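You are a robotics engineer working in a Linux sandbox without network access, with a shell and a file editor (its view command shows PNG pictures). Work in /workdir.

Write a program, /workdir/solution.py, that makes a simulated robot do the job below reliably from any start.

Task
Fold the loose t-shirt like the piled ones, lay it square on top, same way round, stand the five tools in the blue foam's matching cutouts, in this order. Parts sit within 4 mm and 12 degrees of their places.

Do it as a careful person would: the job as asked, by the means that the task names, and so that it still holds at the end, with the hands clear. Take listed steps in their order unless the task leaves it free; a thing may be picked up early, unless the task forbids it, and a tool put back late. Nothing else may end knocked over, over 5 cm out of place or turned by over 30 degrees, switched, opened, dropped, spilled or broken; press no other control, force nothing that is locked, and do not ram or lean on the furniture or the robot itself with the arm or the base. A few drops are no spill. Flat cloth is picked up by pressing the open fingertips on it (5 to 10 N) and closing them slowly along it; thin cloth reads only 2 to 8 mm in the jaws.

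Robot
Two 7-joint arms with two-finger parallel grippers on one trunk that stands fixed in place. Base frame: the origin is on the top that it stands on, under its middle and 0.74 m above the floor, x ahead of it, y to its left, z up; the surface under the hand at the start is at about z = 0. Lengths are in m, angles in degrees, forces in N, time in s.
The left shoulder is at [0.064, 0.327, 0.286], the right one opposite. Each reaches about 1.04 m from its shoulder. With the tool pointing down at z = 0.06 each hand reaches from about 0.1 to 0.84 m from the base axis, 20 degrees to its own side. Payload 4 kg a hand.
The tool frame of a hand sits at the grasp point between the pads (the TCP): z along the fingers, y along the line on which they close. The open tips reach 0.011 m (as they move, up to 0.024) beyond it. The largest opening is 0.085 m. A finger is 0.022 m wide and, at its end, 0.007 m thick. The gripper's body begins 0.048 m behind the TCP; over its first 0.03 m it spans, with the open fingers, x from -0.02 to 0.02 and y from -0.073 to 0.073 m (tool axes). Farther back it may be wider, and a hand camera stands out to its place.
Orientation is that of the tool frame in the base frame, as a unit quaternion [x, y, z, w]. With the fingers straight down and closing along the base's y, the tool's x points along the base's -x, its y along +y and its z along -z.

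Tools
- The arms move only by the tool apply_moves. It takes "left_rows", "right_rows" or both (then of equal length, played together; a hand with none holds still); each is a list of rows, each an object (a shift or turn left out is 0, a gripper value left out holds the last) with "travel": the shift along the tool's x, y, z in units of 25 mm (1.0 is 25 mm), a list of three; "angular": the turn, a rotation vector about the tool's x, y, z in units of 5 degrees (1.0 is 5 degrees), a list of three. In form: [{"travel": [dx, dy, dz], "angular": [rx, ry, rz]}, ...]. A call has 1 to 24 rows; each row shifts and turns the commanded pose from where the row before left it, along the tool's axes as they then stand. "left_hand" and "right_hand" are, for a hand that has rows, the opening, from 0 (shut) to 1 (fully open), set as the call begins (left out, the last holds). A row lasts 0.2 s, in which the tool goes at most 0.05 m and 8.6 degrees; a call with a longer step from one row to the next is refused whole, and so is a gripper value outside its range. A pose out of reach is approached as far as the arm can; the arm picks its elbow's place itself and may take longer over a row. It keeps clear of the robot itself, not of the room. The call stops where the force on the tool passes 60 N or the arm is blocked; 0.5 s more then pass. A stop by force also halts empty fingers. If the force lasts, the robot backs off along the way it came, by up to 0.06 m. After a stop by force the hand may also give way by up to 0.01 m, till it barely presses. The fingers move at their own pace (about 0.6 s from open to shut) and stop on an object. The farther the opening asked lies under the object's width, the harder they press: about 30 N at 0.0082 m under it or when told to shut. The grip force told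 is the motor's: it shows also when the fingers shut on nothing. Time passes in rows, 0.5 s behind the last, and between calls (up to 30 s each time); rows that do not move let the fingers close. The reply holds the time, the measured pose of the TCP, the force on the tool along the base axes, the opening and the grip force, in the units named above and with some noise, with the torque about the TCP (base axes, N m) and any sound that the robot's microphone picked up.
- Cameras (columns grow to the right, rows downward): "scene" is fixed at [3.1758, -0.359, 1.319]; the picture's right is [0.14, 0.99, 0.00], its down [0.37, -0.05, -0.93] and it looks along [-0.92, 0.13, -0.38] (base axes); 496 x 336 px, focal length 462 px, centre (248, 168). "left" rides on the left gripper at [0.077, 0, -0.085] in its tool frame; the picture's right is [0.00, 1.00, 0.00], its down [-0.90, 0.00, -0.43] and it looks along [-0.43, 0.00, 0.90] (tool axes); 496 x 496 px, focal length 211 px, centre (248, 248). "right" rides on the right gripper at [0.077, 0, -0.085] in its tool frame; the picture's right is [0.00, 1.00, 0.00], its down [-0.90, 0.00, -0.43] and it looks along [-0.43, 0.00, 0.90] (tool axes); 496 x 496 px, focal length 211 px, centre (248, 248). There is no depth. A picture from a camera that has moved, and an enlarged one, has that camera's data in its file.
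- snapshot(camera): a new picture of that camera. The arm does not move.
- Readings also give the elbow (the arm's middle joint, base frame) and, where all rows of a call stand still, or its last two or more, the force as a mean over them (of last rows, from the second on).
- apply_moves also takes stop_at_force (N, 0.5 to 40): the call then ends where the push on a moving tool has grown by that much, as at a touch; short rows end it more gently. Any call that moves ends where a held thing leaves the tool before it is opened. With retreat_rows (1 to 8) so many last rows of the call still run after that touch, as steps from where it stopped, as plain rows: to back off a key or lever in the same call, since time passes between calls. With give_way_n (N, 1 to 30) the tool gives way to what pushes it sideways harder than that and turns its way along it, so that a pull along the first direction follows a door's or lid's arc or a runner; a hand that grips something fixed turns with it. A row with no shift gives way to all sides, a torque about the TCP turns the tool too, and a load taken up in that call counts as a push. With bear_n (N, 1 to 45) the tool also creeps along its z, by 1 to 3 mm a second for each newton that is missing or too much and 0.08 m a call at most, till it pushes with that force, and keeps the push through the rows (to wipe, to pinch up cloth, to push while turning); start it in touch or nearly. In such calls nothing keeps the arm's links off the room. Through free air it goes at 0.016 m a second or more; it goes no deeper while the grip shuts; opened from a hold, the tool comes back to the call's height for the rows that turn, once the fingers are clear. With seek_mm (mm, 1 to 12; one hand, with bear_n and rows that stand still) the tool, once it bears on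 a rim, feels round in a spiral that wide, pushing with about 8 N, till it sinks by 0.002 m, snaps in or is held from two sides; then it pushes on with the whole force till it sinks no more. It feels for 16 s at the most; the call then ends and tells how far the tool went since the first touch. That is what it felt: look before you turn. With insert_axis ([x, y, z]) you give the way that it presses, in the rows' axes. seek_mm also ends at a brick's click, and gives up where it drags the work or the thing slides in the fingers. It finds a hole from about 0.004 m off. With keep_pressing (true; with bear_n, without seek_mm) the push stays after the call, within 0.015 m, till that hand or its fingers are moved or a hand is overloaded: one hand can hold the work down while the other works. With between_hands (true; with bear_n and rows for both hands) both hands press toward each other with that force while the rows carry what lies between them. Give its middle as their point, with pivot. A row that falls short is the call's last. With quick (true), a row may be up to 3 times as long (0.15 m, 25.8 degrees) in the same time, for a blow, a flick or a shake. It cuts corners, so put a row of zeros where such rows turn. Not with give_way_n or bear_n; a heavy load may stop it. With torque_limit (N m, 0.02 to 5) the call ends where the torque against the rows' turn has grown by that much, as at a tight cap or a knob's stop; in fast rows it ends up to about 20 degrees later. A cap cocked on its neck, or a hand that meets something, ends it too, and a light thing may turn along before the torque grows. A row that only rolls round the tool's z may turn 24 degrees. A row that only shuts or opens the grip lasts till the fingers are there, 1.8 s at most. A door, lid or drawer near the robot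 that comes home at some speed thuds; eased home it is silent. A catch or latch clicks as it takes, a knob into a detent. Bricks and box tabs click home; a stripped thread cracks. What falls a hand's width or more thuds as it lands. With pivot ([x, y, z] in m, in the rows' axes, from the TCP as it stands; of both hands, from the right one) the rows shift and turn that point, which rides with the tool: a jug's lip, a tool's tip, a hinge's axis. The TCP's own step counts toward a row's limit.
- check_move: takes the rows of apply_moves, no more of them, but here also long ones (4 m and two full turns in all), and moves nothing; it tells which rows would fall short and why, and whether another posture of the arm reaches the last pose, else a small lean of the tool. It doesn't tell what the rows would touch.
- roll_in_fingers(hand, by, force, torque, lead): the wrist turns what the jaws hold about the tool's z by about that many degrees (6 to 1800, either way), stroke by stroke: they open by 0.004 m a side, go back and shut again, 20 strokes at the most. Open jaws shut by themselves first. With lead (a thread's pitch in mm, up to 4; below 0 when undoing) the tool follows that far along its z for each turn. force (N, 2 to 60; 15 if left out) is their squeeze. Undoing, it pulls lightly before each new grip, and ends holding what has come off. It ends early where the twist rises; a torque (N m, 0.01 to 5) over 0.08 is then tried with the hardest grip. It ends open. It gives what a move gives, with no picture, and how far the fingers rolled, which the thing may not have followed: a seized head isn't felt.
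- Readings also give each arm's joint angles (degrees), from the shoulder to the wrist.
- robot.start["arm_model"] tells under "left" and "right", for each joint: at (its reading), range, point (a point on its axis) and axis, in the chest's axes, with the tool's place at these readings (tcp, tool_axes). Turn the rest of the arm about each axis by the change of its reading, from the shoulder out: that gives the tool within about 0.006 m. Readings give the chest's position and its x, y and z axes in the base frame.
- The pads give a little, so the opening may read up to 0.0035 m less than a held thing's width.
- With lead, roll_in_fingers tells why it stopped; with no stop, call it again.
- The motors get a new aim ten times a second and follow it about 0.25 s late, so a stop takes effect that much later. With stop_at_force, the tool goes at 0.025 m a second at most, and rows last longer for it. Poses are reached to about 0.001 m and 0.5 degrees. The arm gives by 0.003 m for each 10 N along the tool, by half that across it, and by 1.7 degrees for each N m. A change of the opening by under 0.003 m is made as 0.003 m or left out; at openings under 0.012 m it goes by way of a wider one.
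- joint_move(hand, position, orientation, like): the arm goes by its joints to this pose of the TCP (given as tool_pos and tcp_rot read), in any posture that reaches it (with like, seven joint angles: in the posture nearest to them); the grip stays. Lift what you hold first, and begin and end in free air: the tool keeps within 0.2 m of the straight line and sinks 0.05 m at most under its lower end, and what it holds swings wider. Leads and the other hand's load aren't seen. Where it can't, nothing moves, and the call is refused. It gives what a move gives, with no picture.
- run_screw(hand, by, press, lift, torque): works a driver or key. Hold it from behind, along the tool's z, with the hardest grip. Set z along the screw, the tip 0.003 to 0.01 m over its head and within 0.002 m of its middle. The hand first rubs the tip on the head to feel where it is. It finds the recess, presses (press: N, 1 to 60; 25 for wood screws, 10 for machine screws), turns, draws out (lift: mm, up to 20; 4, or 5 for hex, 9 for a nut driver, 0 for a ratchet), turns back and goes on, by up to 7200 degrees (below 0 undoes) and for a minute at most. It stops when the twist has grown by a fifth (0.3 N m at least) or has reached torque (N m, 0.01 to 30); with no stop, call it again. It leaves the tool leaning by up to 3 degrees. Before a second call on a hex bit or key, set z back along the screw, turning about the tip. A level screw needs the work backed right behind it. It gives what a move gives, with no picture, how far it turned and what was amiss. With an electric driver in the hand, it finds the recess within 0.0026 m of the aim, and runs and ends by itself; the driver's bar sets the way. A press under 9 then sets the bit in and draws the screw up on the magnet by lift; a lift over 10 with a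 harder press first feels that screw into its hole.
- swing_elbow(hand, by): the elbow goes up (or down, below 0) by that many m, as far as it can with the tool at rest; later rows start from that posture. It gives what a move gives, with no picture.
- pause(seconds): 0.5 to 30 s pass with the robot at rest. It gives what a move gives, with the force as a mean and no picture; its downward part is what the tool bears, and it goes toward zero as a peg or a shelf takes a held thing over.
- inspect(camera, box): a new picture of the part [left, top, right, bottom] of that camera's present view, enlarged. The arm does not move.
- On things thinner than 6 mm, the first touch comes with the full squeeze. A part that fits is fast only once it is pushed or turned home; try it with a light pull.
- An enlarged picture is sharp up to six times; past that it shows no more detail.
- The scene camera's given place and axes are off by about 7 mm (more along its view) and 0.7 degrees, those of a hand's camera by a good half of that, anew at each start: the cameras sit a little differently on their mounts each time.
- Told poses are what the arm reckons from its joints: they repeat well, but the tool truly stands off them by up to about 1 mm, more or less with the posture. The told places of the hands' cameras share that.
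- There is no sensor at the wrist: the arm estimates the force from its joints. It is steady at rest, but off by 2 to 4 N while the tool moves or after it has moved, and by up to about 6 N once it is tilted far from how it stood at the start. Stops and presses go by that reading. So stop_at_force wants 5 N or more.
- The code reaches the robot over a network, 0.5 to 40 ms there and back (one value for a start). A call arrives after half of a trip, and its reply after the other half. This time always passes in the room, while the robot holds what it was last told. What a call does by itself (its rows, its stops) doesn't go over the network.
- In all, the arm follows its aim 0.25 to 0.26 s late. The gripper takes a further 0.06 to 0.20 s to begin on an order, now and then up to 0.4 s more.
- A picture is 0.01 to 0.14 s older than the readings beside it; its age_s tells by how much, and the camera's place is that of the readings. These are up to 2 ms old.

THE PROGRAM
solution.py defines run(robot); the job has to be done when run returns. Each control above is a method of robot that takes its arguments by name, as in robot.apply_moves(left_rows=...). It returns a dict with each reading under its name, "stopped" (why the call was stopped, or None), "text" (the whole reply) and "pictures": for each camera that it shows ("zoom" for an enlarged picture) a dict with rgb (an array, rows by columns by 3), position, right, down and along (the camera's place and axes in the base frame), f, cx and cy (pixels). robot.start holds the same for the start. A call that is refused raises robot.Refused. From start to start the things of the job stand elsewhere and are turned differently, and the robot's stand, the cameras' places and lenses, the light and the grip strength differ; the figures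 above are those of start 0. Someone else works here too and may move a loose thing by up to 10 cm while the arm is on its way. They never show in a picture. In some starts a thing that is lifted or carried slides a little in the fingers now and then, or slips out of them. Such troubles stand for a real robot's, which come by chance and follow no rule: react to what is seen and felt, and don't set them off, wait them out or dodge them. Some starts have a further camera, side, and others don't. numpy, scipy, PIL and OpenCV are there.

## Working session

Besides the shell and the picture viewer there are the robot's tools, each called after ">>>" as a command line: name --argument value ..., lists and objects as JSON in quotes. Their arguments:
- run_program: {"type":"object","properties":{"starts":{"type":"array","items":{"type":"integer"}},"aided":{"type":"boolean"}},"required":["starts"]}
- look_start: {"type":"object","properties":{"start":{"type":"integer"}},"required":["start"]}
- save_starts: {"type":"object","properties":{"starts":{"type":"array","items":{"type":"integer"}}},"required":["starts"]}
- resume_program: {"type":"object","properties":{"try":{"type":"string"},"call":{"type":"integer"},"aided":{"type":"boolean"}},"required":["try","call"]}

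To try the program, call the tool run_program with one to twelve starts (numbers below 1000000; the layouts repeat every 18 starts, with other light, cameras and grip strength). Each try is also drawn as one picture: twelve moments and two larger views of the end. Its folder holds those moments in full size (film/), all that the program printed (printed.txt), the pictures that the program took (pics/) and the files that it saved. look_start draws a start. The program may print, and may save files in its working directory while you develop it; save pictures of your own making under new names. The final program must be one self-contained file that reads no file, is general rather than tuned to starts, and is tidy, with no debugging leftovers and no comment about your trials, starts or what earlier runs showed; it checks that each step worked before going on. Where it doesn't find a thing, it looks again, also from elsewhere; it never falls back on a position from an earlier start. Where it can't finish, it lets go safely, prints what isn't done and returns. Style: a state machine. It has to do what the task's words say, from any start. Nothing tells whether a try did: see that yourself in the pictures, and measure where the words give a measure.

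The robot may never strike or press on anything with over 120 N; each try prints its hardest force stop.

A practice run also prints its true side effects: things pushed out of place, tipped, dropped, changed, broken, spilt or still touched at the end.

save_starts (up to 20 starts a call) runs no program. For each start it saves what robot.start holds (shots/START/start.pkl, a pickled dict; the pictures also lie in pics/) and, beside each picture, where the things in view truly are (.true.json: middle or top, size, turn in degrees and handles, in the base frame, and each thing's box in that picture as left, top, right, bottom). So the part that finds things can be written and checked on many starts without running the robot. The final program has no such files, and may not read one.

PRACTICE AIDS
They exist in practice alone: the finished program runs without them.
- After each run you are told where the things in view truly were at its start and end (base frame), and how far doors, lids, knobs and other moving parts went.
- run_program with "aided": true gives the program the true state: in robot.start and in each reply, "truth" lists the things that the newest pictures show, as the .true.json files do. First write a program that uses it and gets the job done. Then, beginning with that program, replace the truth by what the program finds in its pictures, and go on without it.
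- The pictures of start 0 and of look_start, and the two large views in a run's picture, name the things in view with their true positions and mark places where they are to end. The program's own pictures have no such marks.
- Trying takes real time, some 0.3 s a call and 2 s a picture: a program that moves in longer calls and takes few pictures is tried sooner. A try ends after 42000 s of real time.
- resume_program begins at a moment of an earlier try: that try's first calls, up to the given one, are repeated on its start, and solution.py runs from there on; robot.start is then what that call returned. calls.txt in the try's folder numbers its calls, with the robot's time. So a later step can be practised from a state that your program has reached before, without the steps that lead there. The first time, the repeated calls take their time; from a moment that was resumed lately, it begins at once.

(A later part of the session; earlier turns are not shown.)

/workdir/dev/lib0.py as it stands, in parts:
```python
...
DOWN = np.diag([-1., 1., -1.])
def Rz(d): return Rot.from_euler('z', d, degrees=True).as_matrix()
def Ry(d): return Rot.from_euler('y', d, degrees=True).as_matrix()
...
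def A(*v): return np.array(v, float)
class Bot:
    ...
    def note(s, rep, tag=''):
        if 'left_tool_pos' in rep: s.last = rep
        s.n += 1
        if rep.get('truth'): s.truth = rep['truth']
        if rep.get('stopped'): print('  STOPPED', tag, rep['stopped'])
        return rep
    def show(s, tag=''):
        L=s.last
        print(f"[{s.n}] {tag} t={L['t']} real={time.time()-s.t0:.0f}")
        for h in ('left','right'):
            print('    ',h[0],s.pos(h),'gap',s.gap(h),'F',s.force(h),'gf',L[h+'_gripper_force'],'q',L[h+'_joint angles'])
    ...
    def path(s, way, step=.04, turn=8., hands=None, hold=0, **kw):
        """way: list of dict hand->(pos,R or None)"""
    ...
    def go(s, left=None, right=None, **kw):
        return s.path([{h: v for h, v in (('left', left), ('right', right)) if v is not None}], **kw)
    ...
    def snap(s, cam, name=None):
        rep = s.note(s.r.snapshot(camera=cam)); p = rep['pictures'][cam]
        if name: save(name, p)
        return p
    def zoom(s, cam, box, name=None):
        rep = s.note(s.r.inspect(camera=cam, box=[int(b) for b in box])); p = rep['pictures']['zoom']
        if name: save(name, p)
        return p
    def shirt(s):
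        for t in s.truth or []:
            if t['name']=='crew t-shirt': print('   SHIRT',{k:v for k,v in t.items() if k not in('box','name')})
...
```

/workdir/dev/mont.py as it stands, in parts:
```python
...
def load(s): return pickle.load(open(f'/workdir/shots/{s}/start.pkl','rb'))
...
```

View /workdir/runs/003_start0/film.png

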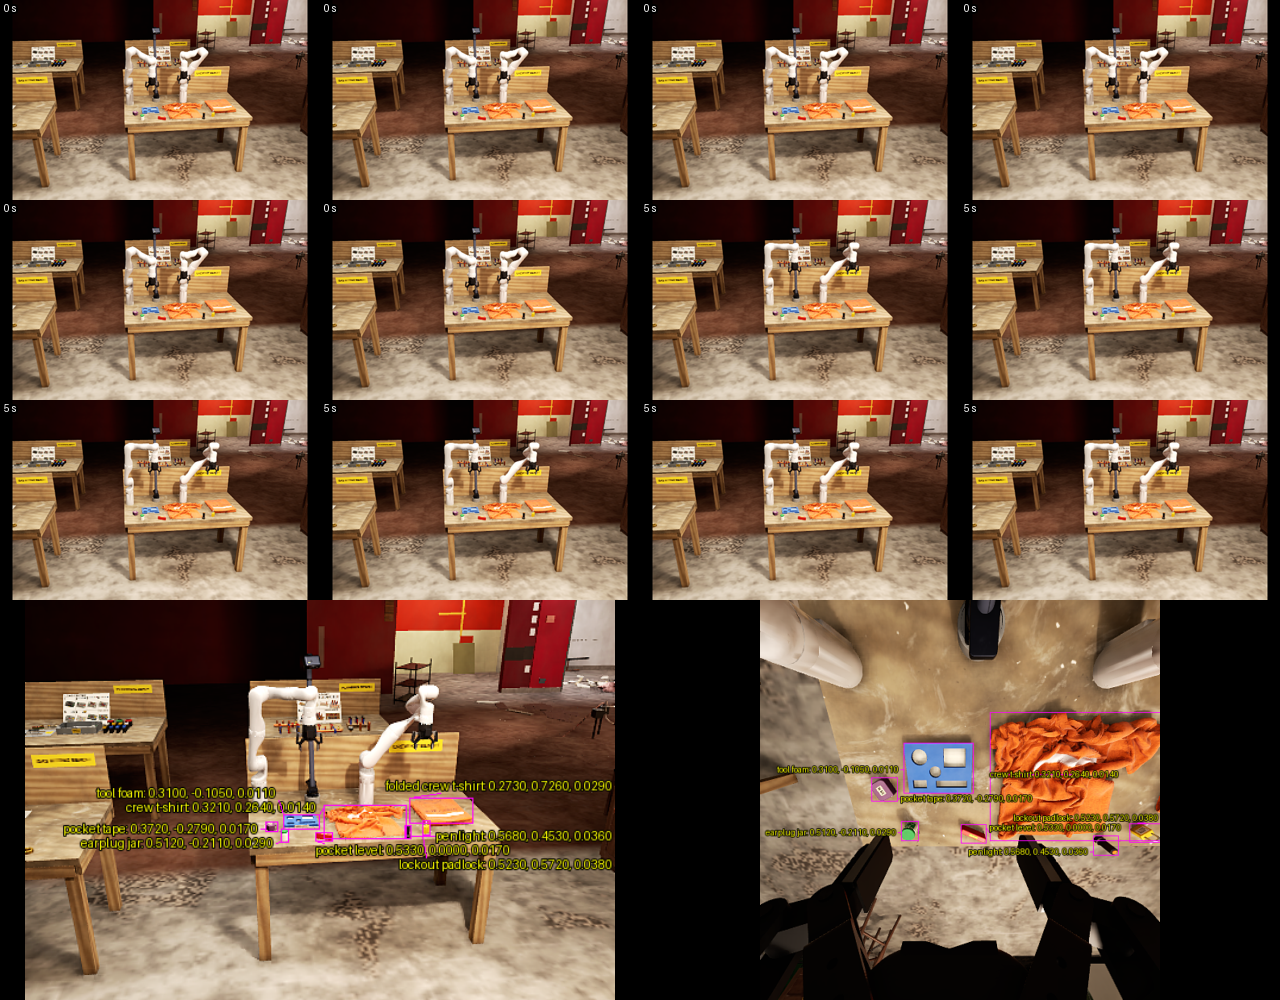

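```bash
cd /workdir; cat >> dev/lib0.py <<'E'

SH = {'left': A(.06, .33, .286), 'right': A(.06, -.33, .286)}
def az(h, p): return np.degrees(np.arctan2(p[1]-SH[h][1], p[0]-SH[h][0]))
def out(a, tilt=0., roll=0.):
    """tool leaning outward along azimuth a; roll 0: camera on the outer (upper) side"""
    return Rz(a) @ Ry(-tilt) @ Rz(180+roll) @ DOWN
class Arm:
    def __init__(s, m):
        s.at=np.array(m['at']); s.pt=np.array(m['point'])+A(0,0,.2858); s.ax=np.array(m['axis']); s.ax/=np.linalg.norm(s.ax,axis=1)[:,None]
        s.tcp=np.array(m['tcp'])+A(0,0,.2858); s.R=np.array(m['tool_axes']).T; s.rng=np.array(m['range'])
    def fk(s,q):
        R=np.eye(3); t=np.zeros(3); P=[];X=[]
        for i in range(7):
            p=R@s.pt[i]+t; a=R@s.ax[i]; P.append(p); X.append(a)
            Q=Rot.from_rotvec(a*np.radians(q[i]-s.at[i])).as_matrix()
            R=Q@R; t=Q@(t-p)+p
        return R@s.tcp+t, R@s.R, np.array(P), np.array(X)
    def ik(s,p,R,q0,lock3=True):
        q=np.array(q0,float)
        for it in range(60):
            c,C,P,X=s.fk(q)
            e=np.r_[p-c,.3*Rot.from_matrix(R@C.T).as_rotvec()]
            if np.linalg.norm(e)<2e-4: break
            J=np.vstack([np.cross(X,c-P).T,.3*X.T])
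            if lock3: J[:,2]=0
            d=np.degrees(J.T@np.linalg.solve(J@J.T+1e-4*np.eye(6),e))
            q+=d*min(1,20/abs(d).max())
            q[[0,2,4,6]]=(q[[0,2,4,6]]+180)%360-180
            q=np.clip(q,s.rng[:,0],s.rng[:,1])
        return q,np.linalg.norm(e)
def posture(b,h,p,R):
    if not hasattr(b,'arm'): b.arm={k:Arm(v) for k,v in b.r.start['arm_model'].items()} if 'arm_model' in b.r.start else {k:Arm(v) for k,v in MODEL.items()}
    sg=-1 if h=='left' else 1
    w=p-.31*R[:,2]
    best=None
    for q7 in (0,120,-120):
        q,e=b.arm[h].ik(p,R,[sg*az(h,w),25,0,85,0,60,q7])
        if best is None or e<best[1]-1e-3: best=q,e
    return best
def jm(b,h,p,R):
    q,e=posture(b,h,p,R)
    if e>.003: print('  IK err',h,e,q)
    return b.note(b.r.joint_move(hand=h,position=list(map(float,p)),orientation=Rot.from_matrix(R).as_quat().tolist(),like=q.tolist()))
def look(b,h,c,a=None,tilt=25.5,roll=0):
    """camera at c"""
    R=out(az(h,c) if a is None else a,tilt,roll)
    return jm(b,h,np.array(c)-R@A(.077,0,-.085),R)
E
python3 - <<'E'
import pickle
d=pickle.load(open('/workdir/shots/1/start.pkl','rb'))
open('/workdir/dev/lib0.py','a').write('MODEL='+repr(d['arm_model'])+'\n')
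E
cat > dev/e1.py <<'E'
def run(robot):
    b = Bot(robot); b.show('start')
    look(b,'right',A(.4,-.2,.6),0); b.show(); b.snap('right','r0')
    look(b,'left',A(.4,.3,.6),0); b.show(); b.snap('left','l0')
    look(b,'left',A(.3,.75,.6),45); b.show(); b.snap('left','l1')
    look(b,'left',A(.25,.73,.35),60); b.show(); b.snap('left','l2');b.zoom('left',[0,0,496,400],'l2z')
    look(b,'left',A(.45,.3,.35),0); b.show(); b.snap('left','l3')
    b.zoom('left',[0,0,248,248],'l3a');b.zoom('left',[248,0,496,248],'l3b');b.zoom('left',[0,200,248,448],'l3c');b.zoom('left',[248,200,496,448],'l3d')
    look(b,'right',A(.35,-.1,.25),0); b.show(); b.snap('right','r1')
E
cat dev/lib0.py dev/e1.py > solution.py
cat > dev/vis.py <<'E'
import pickle,numpy as np,cv2
def L(f): return pickle.load(open(f,'rb'))
def proj(p,X):
    d=np.asarray(X,float)-p['position']; z=d@p['along']
    return np.stack([p['cx']+p['f']*(d@p['right'])/z,p['cy']+p['f']*(d@p['down'])/z],-1),z
def rect(p,x0=-.3,x1=.8,y0=-.5,y1=1.1,res=.001,z=0,grid=True):
    # image: up = +x, left = +y
    xs=np.arange(x1,x0,-res); ys=np.arange(y1,y0,-res)
    X=np.stack(np.broadcast_arrays(xs[:,None],ys[None,:],z),-1)
    uv,d=proj(p,X); uv=(uv-.5).astype(np.float32); uv[d<=0]=-10
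    im=cv2.remap(np.asarray(p['rgb']),uv[...,0],uv[...,1],cv2.INTER_CUBIC)
    if grid:
        ov=im.copy()
        for x in np.arange(np.ceil(x0*10)/10,x1+1e-6,.1):
            r=int(round((x1-x)/res)); cv2.line(ov,(0,r),(im.shape[1],r),(0,255,255),1); cv2.putText(im,f'{x:.1f}',(2,r-2),0,.45,(0,255,255),1);cv2.putText(ov,f'{x:.1f}',(2,r-2),0,.45,(0,255,255),1)
        for y in np.arange(np.ceil(y0*10)/10,y1+1e-6,.1):
            c=int(round((y1-y)/res)); cv2.line(ov,(c,0),(c,im.shape[0]),(0,255,255),1); cv2.putText(im,f'{y:.1f}',(c+2,12),0,.45,(0,255,255),1);cv2.putText(ov,f'{y:.1f}',(c+2,12),0,.45,(0,255,255),1)
        im=cv2.addWeighted(im,.65,ov,.35,0)
    return im
def W(f,im): cv2.imwrite(f,np.ascontiguousarray(im[...,::-1]))
def tile(ims,n):
    h=max(i.shape[0] for i in ims); w=max(i.shape[1] for i in ims)
    ims=[np.pad(i,((0,h-i.shape[0]),(0,w-i.shape[1]),(0,0))) for i in ims]
    while len(ims)%n: ims.append(np.zeros_like(ims[0]))
    return np.vstack([np.hstack(ims[i:i+n]) for i in range(0,len(ims),n)])
def lab(im,t):
    im=np.ascontiguousarray(im).copy(); cv2.putText(im,t,(30,30),0,.6,(0,0,0),4); cv2.putText(im,t,(30,30),0,.6,(255,255,0),1); return im
E
```

```text
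(no output)
```

>>> run_program --starts '[0]'

```text
start 0: the program ran to its end; ended at 33 s after 17 calls; force stops 0; side effects: none; picture: runs/004_start0/film.png
truly, at the start (base frame, m): crew t-shirt middle [0.321, 0.264, 0.014], its own corners (two of the hem, then the upper outer ends) [[0.545, 0.089, 0.002], [0.534, 0.462, 0.002], [0.201, 0.527, 0.009], [0.228, 0.046, 0.002]], the middle of its top edge [0.18, 0.267, 0.002], 43% lying open; earplug jar middle [0.512, -0.211, 0.029], turned -73.0 degrees; pocket tape middle [0.372, -0.279, 0.017], turned -153.0 degrees; pocket level middle [0.533, 0.0, 0.017], turned -116.0 degrees; lockout padlock middle [0.523, 0.572, 0.038], turned -47.0 degrees; penlight middle [0.568, 0.453, 0.036], turned -56.0 degrees; tool foam middle [0.31, -0.105, 0.011], turned 90.0 degrees
truly, at the end (base frame, m): crew t-shirt middle [0.321, 0.264, 0.014], its own corners (two of the hem, then the upper outer ends) [[0.545, 0.089, 0.002], [0.534, 0.462, 0.002], [0.201, 0.527, 0.009], [0.228, 0.046, 0.002]], the middle of its top edge [0.18, 0.267, 0.002], 43% lying open; earplug jar middle [0.512, -0.211, 0.029], turned -73.0 degrees; pocket tape middle [0.372, -0.279, 0.017], turned -153.0 degrees; pocket level middle [0.533, 0.0, 0.017], turned -116.0 degrees; lockout padlock middle [0.523, 0.572, 0.038], turned -47.0 degrees; penlight middle [0.568, 0.453, 0.036], turned -56.0 degrees; tool foam middle [0.31, -0.105, 0.011], turned 90.0 degrees
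[0] start t=0.0 real=0
     l [0.3806 0.257  0.3529] gap 0.0853 F [0. 0. 0.] gf 0.1 q [124.2, -32.8, 73.1, 97.1, 31.3, 93.0, 127.7]
     r [ 0.4499 -0.0955  0.3171] gap 0.0853 F [0. 0. 0.] gf 0.1 q [14.8, 22.1, -24.3, 79.1, 9.0, 80.7, 141.0]
[1]  t=9.6 real=22
     l [0.3806 0.2569 0.3529] gap 0.0853 F [ 0.  -0.1  0.1] gf 0.0 q [124.2, -32.8, 73.1, 97.1, 31.3, 93.0, 127.7]
     r [ 0.367  -0.2001  0.4897] gap 0.0853 F [ 0.6 -0.1 -0.8] gf 0.0 q [32.7, -12.2, -2.5, 88.9, 13.8, 82.1, -34.4]
[3]  t=17.2 real=44
     l [0.3675 0.3    0.4901] gap 0.0853 F [ 1.4 -1.3 -1.1] gf 0.1 q [10.0, -17.6, 0.5, 92.4, 4.2, 79.9, -9.2]
     r [ 0.367  -0.2     0.4898] gap 0.0853 F [ 0.6 -0.2 -0.8] gf 0.0 q [32.7, -12.2, -2.5, 88.9, 13.8, 82.1, -34.4]
[5]  t=21.4 real=57
     l [0.2766 0.7268 0.4896] gap 0.0853 F [ 0.6 -1.1 -0.5] gf 0.1 q [-57.5, 2.2, 11.4, 76.3, -10.7, 78.1, 24.0]
     r [ 0.367  -0.1999  0.4898] gap 0.0853 F [ 0.6 -0.1 -0.8] gf 0.0 q [32.7, -12.2, -2.5, 88.9, 13.8, 82.1, -34.4]
[7]  t=24.6 real=66
     l [0.2332 0.7013 0.2405] gap 0.0853 F [ 1.2 -0.5 -0.1] gf 0.1 q [-67.0, 3.2, 0.9, 123.1, -7.4, 28.6, 13.7]
     r [ 0.367  -0.1999  0.4898] gap 0.0853 F [ 0.5 -0.2 -0.8] gf 0.2 q [32.7, -12.2, -2.5, 88.9, 13.8, 82.1, -34.4]
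[10]  t=28.7 real=79
     l [0.4173 0.3003 0.2404] gap 0.0853 F [ 0.8  1.2 -0.2] gf 0.1 q [4.7, -3.6, -2.3, 129.7, 5.9, 28.9, -11.8]
     r [ 0.367  -0.2     0.4898] gap 0.0853 F [ 0.6 -0.1 -0.8] gf 0.1 q [32.6, -12.2, -2.5, 88.9, 13.8, 82.1, -34.4]
[16]  t=33.4 real=95
     l [0.4173 0.3003 0.2404] gap 0.0853 F [ 0.8  1.1 -0.2] gf 0.1 q [4.7, -3.5, -2.3, 129.7, 5.8, 28.9, -11.7]
     r [ 0.3167 -0.0996  0.1399] gap 0.0853 F [-1.3  1.4 -1.4] gf 0.0 q [60.0, 14.7, -1.7, 135.6, 55.0, 28.0, -110.6]
```

```bash
cd /workdir; python3 - <<'E'
import sys; sys.path.insert(0,'dev')
from vis import *
d='runs/004_start0/'
a=rect(L(d+'l0.pkl'),res=.0016); b=rect(L(d+'l1.pkl'),res=.0016,x0=-.35,y1=1.15,y0=.3,z=.04)
W('v/a.png',tile([a,b],2)[:,:a.shape[1]+b.shape[1]])
W('v/b.png',tile([L(d+n+'.pkl')['rgb'] for n in ['l3a','l3b','l2z','l3c','l3d','r1']],3))
E
```

```text
(no output)
```

View /workdir/v/a.png

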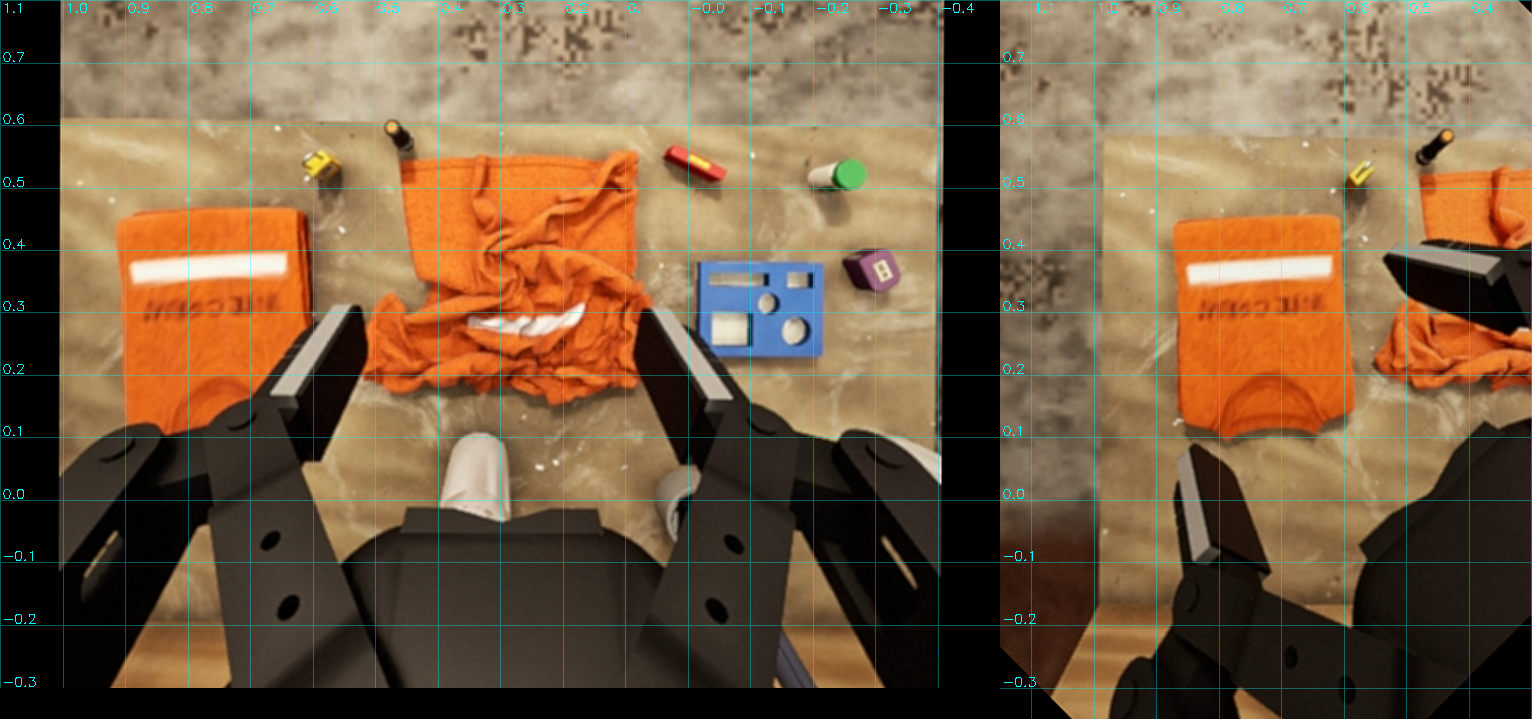

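View /workdir/v/b.png

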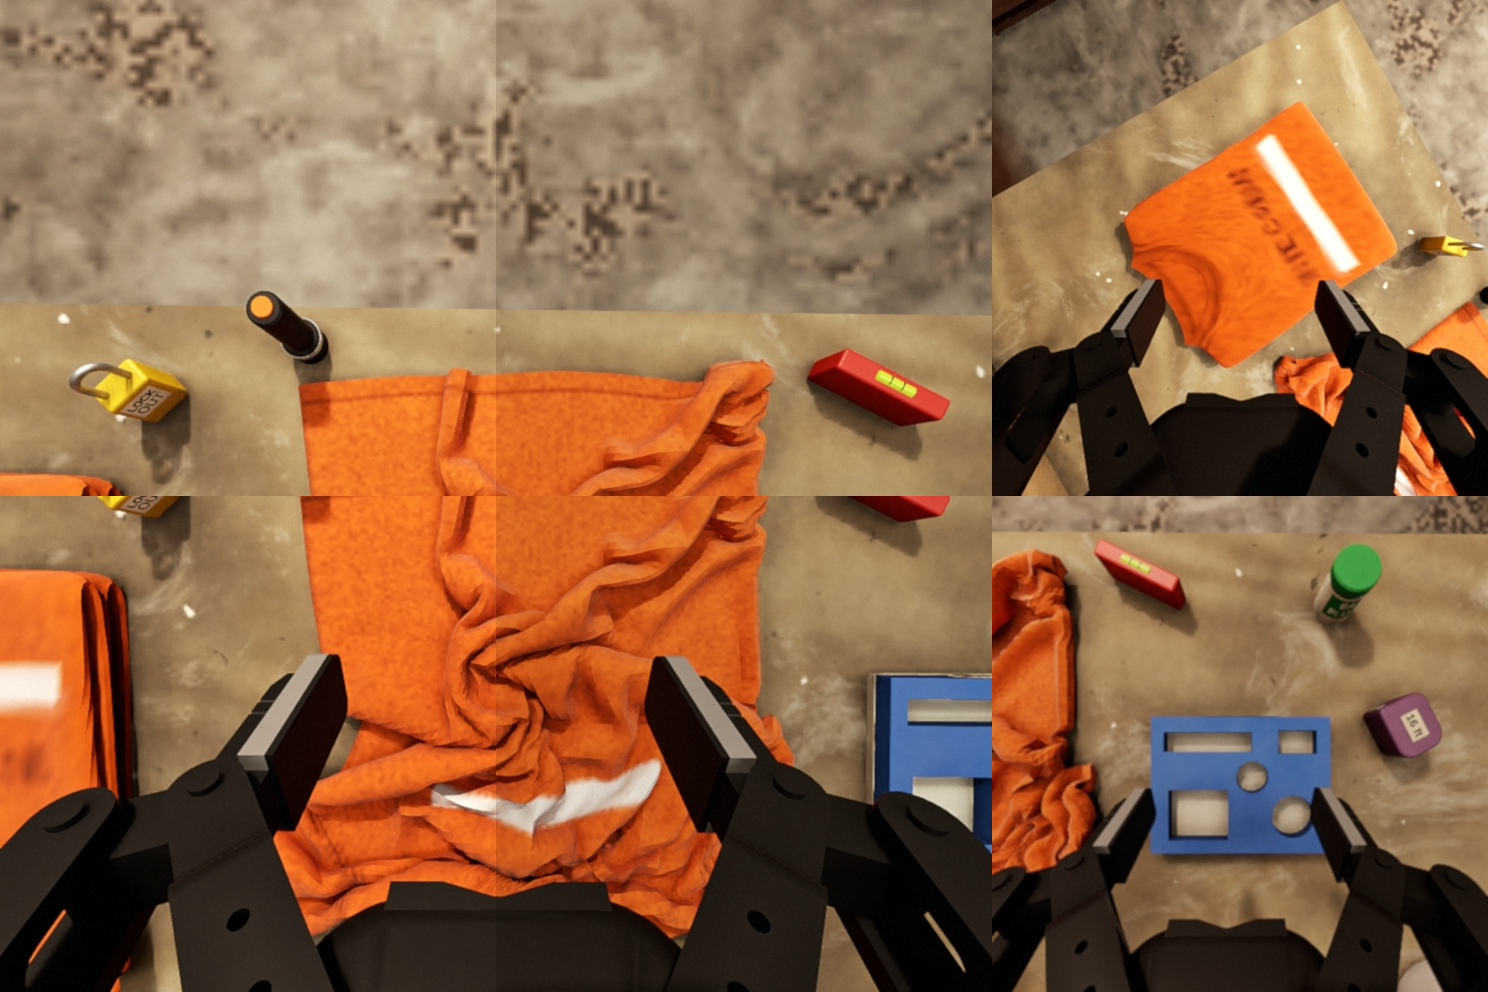

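```bash
cd /workdir; for s in $(seq 0 17); do echo -n "$s "; cut -c1-45 shots/$s/pics/000_scene.json | tr '\n' ' '; cut -c1-45 shots/$s/pics/000_side.json 2>/dev/null; echo; done | grep .
cat >> dev/lib0.py <<'E'
def tip(g): return .011+np.sqrt(.05706**2-(.0375-(.085-g)/2)**2)-.043
def proj(p,X):
    d=np.asarray(X,float)-p['position']; z=d@p['along']
    return np.stack([p['cx']+p['f']*(d@p['right'])/z,p['cy']+p['f']*(d@p['down'])/z],-1)
CAM={}
def watch(b,name,c=(.4,.25,.15),r=.6,cam='scene'):
    if cam not in CAM:
        CAM[cam]=b.r.start.get('pictures',{}).get(cam) or b.snap(cam)
    p=CAM[cam]; u=proj(p,c); k=p['f']*r/np.linalg.norm(np.array(c)-p['position']); H,W=p['rgb'].shape[:2]
    b.zoom(cam,[max(0,u[0]-k),max(0,u[1]-k*.68),min(W,u[0]+k),min(H,u[1]+k*.68)],name); b.shirt()
def still(b,hs,n,**kw):
    a={h+'_rows':[{'travel':[0,0,0]}]*n for h in hs}
    return b.note(b.r.apply_moves(**a,**kw))
E
cat > dev/e1.py <<'E'
def run(robot):
    b = Bot(robot); b.show('start')
    # start 3: hem corners (0.529,0.09) (0.519,0.462)
    pl=A(.50,.44,0); pr=A(.51,.11,0)
    Rl=out(0,0); Rr=out(0,0)
    jm(b,'left',pl+A(0,0,.12),Rl); jm(b,'right',pr+A(0,0,.12),Rr); b.show()
    b.go(left=(pl+A(0,0,.035),Rl),right=(pr+A(0,0,.05),Rr),hands={'left':.5,'right':.5}); b.show('low')
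    rep=still(b,['left','right'],8,bear_n=7); b.show('bear'); print(rep['text'][-400:])
    b.snap('left','p0l');b.snap('right','p0r')
    for g in (.35,.2,0):
        still(b,['left','right'],2,bear_n=7,left_hand=g,right_hand=g); b.show('close')
    b.snap('left','p1l');b.snap('right','p1r')
    b.go(left=(pl+A(0,0,.1),Rl),right=(pr+A(0,0,.1),Rr),step=.02); b.show('lift'); watch(b,'w0')
    b.snap('left','p2l');b.snap('right','p2r')
    b.go(left=(A(.55,.46,.4),out(0,20)),right=(A(.55,.04,.4),out(0,20))); b.show('lift'); watch(b,'w1')
    b.go(left=(A(.6,.45,.7),out(0,70)),right=(A(.6,.0,.7),out(0,70))); b.show('lift'); watch(b,'w2',(.5,.25,.35),.7)
    watch(b,'w2s',(.5,.25,.35),.7,'side')
E
cat dev/lib0.py dev/e1.py > solution.py
```

```text
0 {"position": [3.1758, -0.359, 1.319], "right" 
1 {"position": [2.7113, -0.3627, 1.5665], "righ {"position": [-5.1328, 8.8142, 1.5685], "righ
2 {"position": [-0.0893, 0.0202, 0.8051], "righ 
3 {"position": [2.9974, -0.2734, 1.3482], "righ {"position": [3.2575, -0.9604, 1.4935], "righ
4 {"position": [2.9173, -1.0515, 1.5198], "righ {"position": [2.6913, -0.3532, 1.3716], "righ
5 {"position": [-5.3759, 9.1191, 1.5331], "righ 
6 {"position": [-0.0871, 0.0277, 0.8101], "righ 
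7 {"position": [2.8664, -0.8282, 1.0389], "righ {"position": [3.1448, -1.6736, 1.1644], "righ
8 {"position": [-0.0895, 0.0202, 0.8049], "righ 
9 {"position": [3.0162, -0.2061, 1.5219], "righ 
10 {"position": [-5.1108, 11.1879, 1.287], "righ {"position": [-5.5466, 11.5918, 1.3701], "rig
11 {"position": [-5.0312, 9.2656, 0.9969], "righ 
12 {"position": [-0.0904, 0.0203, 0.8041], "righ 
13 {"position": [2.7439, -0.334, 1.5131], "right {"position": [-5.1511, 8.7935, 1.5151], "righ
14 {"position": [2.5419, -0.4519, 1.5232], "righ 
15 {"position": [-0.0849, 0.0257, 0.8118], "righ 
16 {"position": [-0.0904, 0.0227, 0.8048], "righ 
17 {"position": [-0.0904, 0.0199, 0.8039], "righ 
```

>>> run_program --starts '[3]' --aided true

```text
start 3: the program ran to its end; ended at 37 s after 20 calls; force stops 0; side effects: ck shirt is still touched; picture: runs/005_start3/film.png
truly, at the start (base frame, m): crew t-shirt middle [0.305, 0.265, 0.014], its own corners (two of the hem, then the upper outer ends) [[0.529, 0.09, 0.002], [0.519, 0.462, 0.002], [0.186, 0.528, 0.009], [0.21, 0.049, 0.002]], the middle of its top edge [0.165, 0.269, 0.002], 43% lying open; earplug jar middle [0.505, -0.003, 0.029], turned -124.0 degrees; pocket tape middle [0.441, -0.139, 0.017], turned -144.0 degrees; pocket level middle [0.491, -0.251, 0.017], turned -78.0 degrees; lockout padlock middle [0.526, 0.75, 0.038], turned 37.0 degrees; penlight middle [0.553, 0.56, 0.036], turned -159.0 degrees; tool foam middle [0.31, -0.105, 0.011], turned 90.0 degrees; folded crew t-shirt middle [0.252, 0.723, 0.029], turned 97.0 degrees; folded crew t-shirt middle [0.248, 0.724, 0.009], turned 94.0 degrees
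truly, at the end (base frame, m): crew t-shirt middle [0.613, 0.194, 0.372], its own corners (two of the hem, then the upper outer ends) [[0.619, -0.022, 0.705], [0.63, 0.445, 0.71], [0.623, 0.42, 0.143], [0.654, -0.01, 0.187]], the middle of its top edge [0.615, 0.174, 0.064], 9% lying open; earplug jar middle [0.505, -0.003, 0.029], turned -124.0 degrees; pocket tape middle [0.441, -0.139, 0.017], turned -144.0 degrees; pocket level middle [0.491, -0.251, 0.017], turned -78.0 degrees; lockout padlock middle [0.526, 0.75, 0.038], turned 37.0 degrees; penlight middle [0.553, 0.56, 0.036], turned -159.0 degrees
6 0.4384 0.0275] gap 0.0161 F [ 1.  -1.   7.2] gf 0.7 q [-14.4, 41.8, -0.2, 104.9, -0.6, 33.0, 14.8]
     r [0.5111 0.1128 0.0286] gap 0.0156 F [-0.7  1.9  8. ] gf 1.7 q [44.4, 59.1, 0.1, 62.3, 0.0, 58.1, -44.5]
[9] close t=30.4 real=453
     l [0.5011 0.4394 0.0274] gap 0.0035 F [ 2.2 -0.4  6.4] gf 13.3 q [-14.6, 41.8, -0.3, 104.8, -0.6, 33.2, 15.0]
     r [0.5109 0.1116 0.0286] gap 0.0068 F [-1.2  1.5  7.1] gf 7.5 q [44.2, 59.1, -0.1, 62.4, -0.1, 58.2, -44.3]
[12] lift t=31.8 real=498
     l [0.5001 0.4398 0.0977] gap 0.0035 F [ 1.5 -0.7  1.2] gf 12.6 q [-13.8, 34.2, 0.4, 101.9, 0.0, 44.1, 14.1]
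     r [0.5084 0.1088 0.0951] gap 0.0064 F [ 0.5  0.4 -1.4] gf 5.3 q [44.6, 54.3, 0.3, 59.3, 0.2, 66.7, -44.6]
   SHIRT {'centre': [0.308, 0.265, 0.018], 'corners': [[0.186, 0.528, 0.009], [0.188, 0.047, 0.006], [0.546, 0.092, 0.084], [0.518, 0.44, 0.073]], 'top_z': 0.101, 'own_corners': [[0.524, 0.083, 0.077], [0.518, 0.44, 0.073], [0.186, 0.528, 0.009], [0.21, 0.049, 0.002]], 'lies_open': 0.43, 'neck': [0.165, 0.269, 0.002]}
[16] lift t=34.0 real=568
     l [0.5488 0.4576 0.4008] gap 0.0035 F [ 0.3 -3.5 -0.4] gf 13.9 q [-19.4, 12.2, -1.1, 78.8, -6.4, 69.9, 19.9]
     r [0.551  0.0416 0.4009] gap 0.0064 F [-0.1  1.9 -1.4] gf 6.7 q [46.3, 32.4, 5.9, 48.2, 9.8, 84.7, -41.1]
   SHIRT {'centre': [0.419, 0.229, 0.122], 'corners': [[0.302, 0.55, 0.003], [0.268, -0.009, 0.02], [0.59, 0.024, 0.403], [0.575, 0.458, 0.383]], 'top_z': 0.412, 'own_corners': [[0.57, 0.016, 0.389], [0.575, 0.458, 0.383], [0.287, 0.53, 0.007], [0.286, -0.003, 0.005]], 'lies_open': 0.52, 'neck': [0.198, 0.23, 0.005]}
[18] lift t=36.6 real=642
     l [0.6001 0.4444 0.7017] gap 0.0033 F [ -0.6 -10.3  -1.4] gf 34.8 q [-23.6, -3.1, 1.5, 74.2, -33.8, 46.2, 34.1]
     r [0.5969 0.0045 0.6992] gap 0.0068 F [0.3 5.2 1.7] gf 7.9 q [63.1, 16.6, 16.4, 52.0, 47.1, 63.4, -51.4]
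   SHIRT {'centre': [0.613, 0.194, 0.372], 'corners': [[0.558, 0.416, 0.148], [0.585, -0.046, 0.16], [0.661, -0.032, 0.186], [0.63, 0.445, 0.71]], 'top_z': 0.729, 'own_corners': [[0.619, -0.022, 0.705], [0.63, 0.445, 0.71], [0.621, 0.42, 0.143], [0.655, -0.008, 0.187]], 'lies_open': 0.09, 'neck': [0.617, 0.174, 0.064]}
   SHIRT {'centre': [0.613, 0.194, 0.372], 'corners': [[0.559, 0.417, 0.148], [0.583, -0.046, 0.16], [0.659, -0.033, 0.185], [0.63, 0.445, 0.71]], 'top_z': 0.729, 'own_corners': [[0.619, -0.022, 0.705], [0.63, 0.445, 0.71], [0.623, 0.42, 0.143], [0.654, -0.01, 0.187]], 'lies_open': 0.09, 'neck': [0.615, 0.174, 0.064]}
```

```bash
cd /workdir; cut -c1-200 runs/005_start3/printed.txt | head -60; python3 - <<'E'
import sys; sys.path.insert(0,'dev')
from vis import *
d='runs/005_start3/'
W('v/b.png',tile([lab(L(d+n+'.pkl')['rgb'],n) for n in ['p0l','p1l','p2l','w0','p0r','p1r','p2r','w1','w2','w2s']],4))
E
```

```text
[0] start t=0.0 real=0
     l [0.4387 0.4487 0.2642] gap 0.0851 F [0. 0. 0.] gf 0.1 q [28.9, 22.2, 64.8, 99.3, -21.3, 71.9, -139.2]
     r [ 0.4573 -0.0487  0.2623] gap 0.0851 F [0. 0. 0.] gf 0.1 q [22.3, 27.8, -20.5, 80.2, 9.8, 73.7, 136.6]
[2]  t=18.2 real=49
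     l [0.4996 0.4402 0.1202] gap 0.0851 F [-0.1  0.2  1.4] gf 0.0 q [-13.9, 31.9, 0.4, 100.8, 0.0, 47.4, 14.2]
     r [0.5102 0.1098 0.1201] gap 0.0851 F [ 0.7 -0.2 -0.4] gf 0.0 q [44.8, 52.8, 1.6, 57.8, -1.5, 69.4, -43.1]
[3] low t=19.9 real=87
     l [0.5002 0.4397 0.0346] gap 0.0429 F [1.5 0.  1. ] gf 0.1 q [-14.4, 41.0, 0.0, 104.7, -0.5, 34.3, 14.8]
     r [0.5096 0.1097 0.0498] gap 0.0425 F [-0.2 -0.8  0.4] gf 0.0 q [44.4, 57.3, 0.2, 61.9, 0.1, 60.7, -44.7]
[4] bear t=22.0 real=179
     l [0.5007 0.4397 0.0253] gap 0.0429 F [-0.1  0.1  5.1] gf 1.0 q [-14.6, 42.1, -0.2, 104.8, -0.6, 33.0, 15.0]
     r [0.51   0.1104 0.0273] gap 0.0429 F [-0.5  0.7  2.9] gf 0.3 q [44.4, 59.1, 0.2, 62.5, 0.0, 58.2, -44.6]
 0.32]
right_finger_gap: 0.0429
right_gripper_force: 0.3
right_joint angles: [44.4, 59.1, 0.2, 62.5, 0.0, 58.2, -44.6]
right_elbow: [0.3219, -0.081, 0.502]
left joints allow a turn about the tool's z of: [220.0, -240.0]
right joints allow a turn about the tool's z of: [160.0, -250.0]
chest position: [0.0, 0.0001, 0.2857]
chest axes: [[1.0, 0.0, 0.0001], [0.0, 1.0, 0.0001], [-0.0001, -0.0001, 1.0]]
[7] close t=23.4 real=237
     l [0.5021 0.4385 0.0266] gap 0.0288 F [ 2.4 -1.9  7.8] gf 1.6 q [-14.5, 42.0, -0.3, 104.6, -0.5, 33.2, 15.0]
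     r [0.5109 0.1125 0.0282] gap 0.0275 F [-1.7  1.5  5.9] gf 0.9 q [44.4, 59.0, 0.1, 62.7, -0.1, 57.7, -44.5]
[8] close t=24.7 real=274
     l [0.5016 0.4384 0.0275] gap 0.0161 F [ 1.  -1.   7.2] gf 0.7 q [-14.4, 41.8, -0.2, 104.9, -0.6, 33.0, 14.8]
     r [0.5111 0.1128 0.0286] gap 0.0156 F [-0.7  1.9  8. ] gf 1.7 q [44.4, 59.1, 0.1, 62.3, 0.0, 58.1, -44.5]
[9] close t=30.4 real=453
     l [0.5011 0.4394 0.0274] gap 0.0035 F [ 2.2 -0.4  6.4] gf 13.3 q [-14.6, 41.8, -0.3, 104.8, -0.6, 33.2, 15.0]
     r [0.5109 0.1116 0.0286] gap 0.0068 F [-1.2  1.5  7.1] gf 7.5 q [44.2, 59.1, -0.1, 62.4, -0.1, 58.2, -44.3]
[12] lift t=31.8 real=498
     l [0.5001 0.4398 0.0977] gap 0.0035 F [ 1.5 -0.7  1.2] gf 12.6 q [-13.8, 34.2, 0.4, 101.9, 0.0, 44.1, 14.1]
     r [0.5084 0.1088 0.0951] gap 0.0064 F [ 0.5  0.4 -1.4] gf 5.3 q [44.6, 54.3, 0.3, 59.3, 0.2, 66.7, -44.6]
   SHIRT {'centre': [0.308, 0.265, 0.018], 'corners': [[0.186, 0.528, 0.009], [0.188, 0.047, 0.006], [0.546, 0.092, 0.084], [0.518, 0.44, 0.073]], 'top_z': 0.101, 'own_corners': [[0.524, 0.083, 0.077]
[16] lift t=34.0 real=568
     l [0.5488 0.4576 0.4008] gap 0.0035 F [ 0.3 -3.5 -0.4] gf 13.9 q [-19.4, 12.2, -1.1, 78.8, -6.4, 69.9, 19.9]
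     r [0.551  0.0416 0.4009] gap 0.0064 F [-0.1  1.9 -1.4] gf 6.7 q [46.3, 32.4, 5.9, 48.2, 9.8, 84.7, -41.1]
   SHIRT {'centre': [0.419, 0.229, 0.122], 'corners': [[0.302, 0.55, 0.003], [0.268, -0.009, 0.02], [0.59, 0.024, 0.403], [0.575, 0.458, 0.383]], 'top_z': 0.412, 'own_corners': [[0.57, 0.016, 0.389], 
[18] lift t=36.6 real=642
     l [0.6001 0.4444 0.7017] gap 0.0033 F [ -0.6 -10.3  -1.4] gf 34.8 q [-23.6, -3.1, 1.5, 74.2, -33.8, 46.2, 34.1]
     r [0.5969 0.0045 0.6992] gap 0.0068 F [0.3 5.2 1.7] gf 7.9 q [63.1, 16.6, 16.4, 52.0, 47.1, 63.4, -51.4]
   SHIRT {'centre': [0.613, 0.194, 0.372], 'corners': [[0.558, 0.416, 0.148], [0.585, -0.046, 0.16], [0.661, -0.032, 0.186], [0.63, 0.445, 0.71]], 'top_z': 0.729, 'own_corners': [[0.619, -0.022, 0.705
   SHIRT {'centre': [0.613, 0.194, 0.372], 'corners': [[0.559, 0.417, 0.148], [0.583, -0.046, 0.16], [0.659, -0.033, 0.185], [0.63, 0.445, 0.71]], 'top_z': 0.729, 'own_corners': [[0.619, -0.022, 0.705
```

View /workdir/v/b.png

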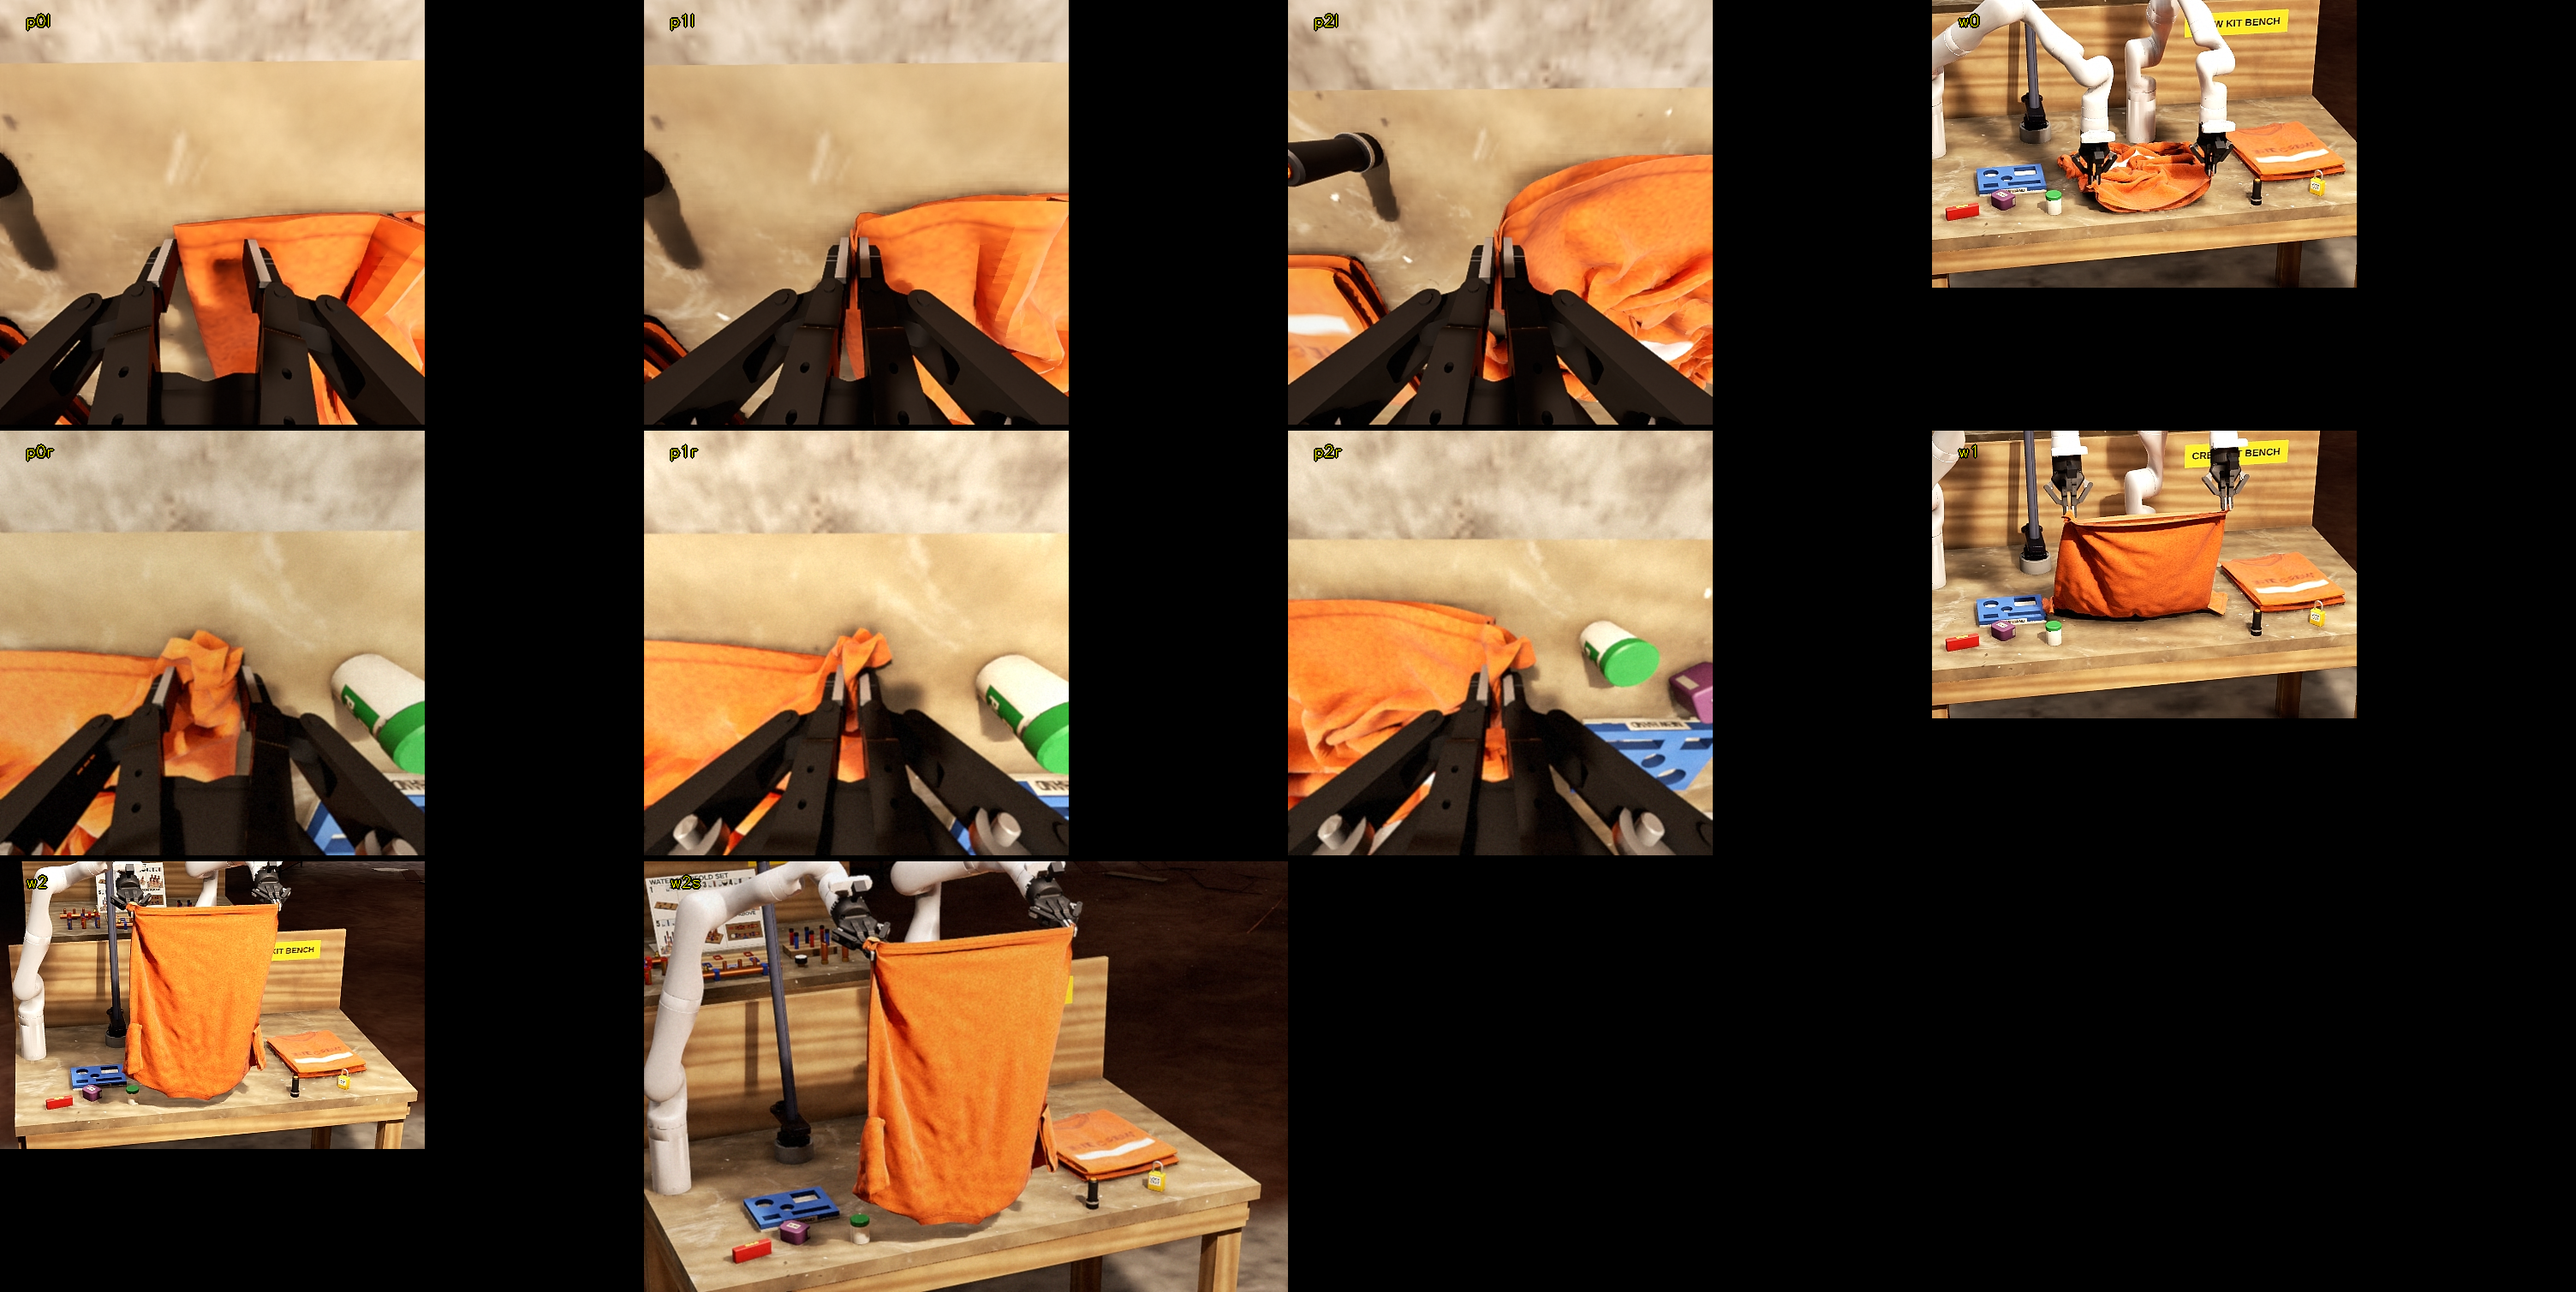

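```bash
cd /workdir; ls $(python3 -c "import site;print(site.getsitepackages()[0])") | grep -v dist-info | tr '\n' ' '
cat > dev/e1.py <<'E'
def things(b,name): return [t for t in b.truth if t['name']==name]
def run(robot):
    b = Bot(robot); print('wall',time.time()%10000)
    look(b,'left',A(.3,.75,.55),45); b.snap('left','l1')
    P=things(b,'folded crew t-shirt'); print(P)
    t=max(P,key=lambda t:t['centre'][2]); c=A(*t['centre'][:2],0); a=t['yaw']-90
    look(b,'left',c+A(0,0,.33),a+90); b.snap('left','l2');b.zoom('left',[80,80,416,416],'l2z')
    v=Rz(a)@A(0,1,0)
    R=out(a+90,0)
    p=c+v*.175
    jm(b,'left',p+A(0,0,.12),R)
    b.go(left=(p+A(0,0,.031),R),hands={'left':0}); b.show('low')
    b.go(left=(p-v*.05+A(0,0,.031),R),step=.005,stop_at_force=8); b.show('pushed')
    b.go(left=(p+A(0,0,.031),R)); b.go(left=(p+A(0,0,.2),R),hands={'left':1})
    b.snap('left','l3'); print(things(b,'folded crew t-shirt'))
    R=out(0,0); p=A(.205,-.105,0)
    jm(b,'right',p+A(0,0,.12),R)
    b.go(right=(p+A(0,0,.031),R),hands={'right':0}); b.show('low')
    b.go(right=(p+A(.035,0,.031),R),step=.005,stop_at_force=8); b.show('pushed')
    b.go(right=(p+A(0,0,.031),R)); b.go(right=(p+A(0,0,.2),R),hands={'right':1})
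    b.snap('right','r3'); print(things(b,'tool foam'))
    print('wall',time.time()%10000)
E
cat dev/lib0.py dev/e1.py > solution.py
```

```text
OpenGL PIL __pycache__ absl etils fsspec glfw importlib_resources mujoco mujoco.libs numpy numpy.libs pillow.libs scipy scipy.libs typing_extensions.py zipp 
```

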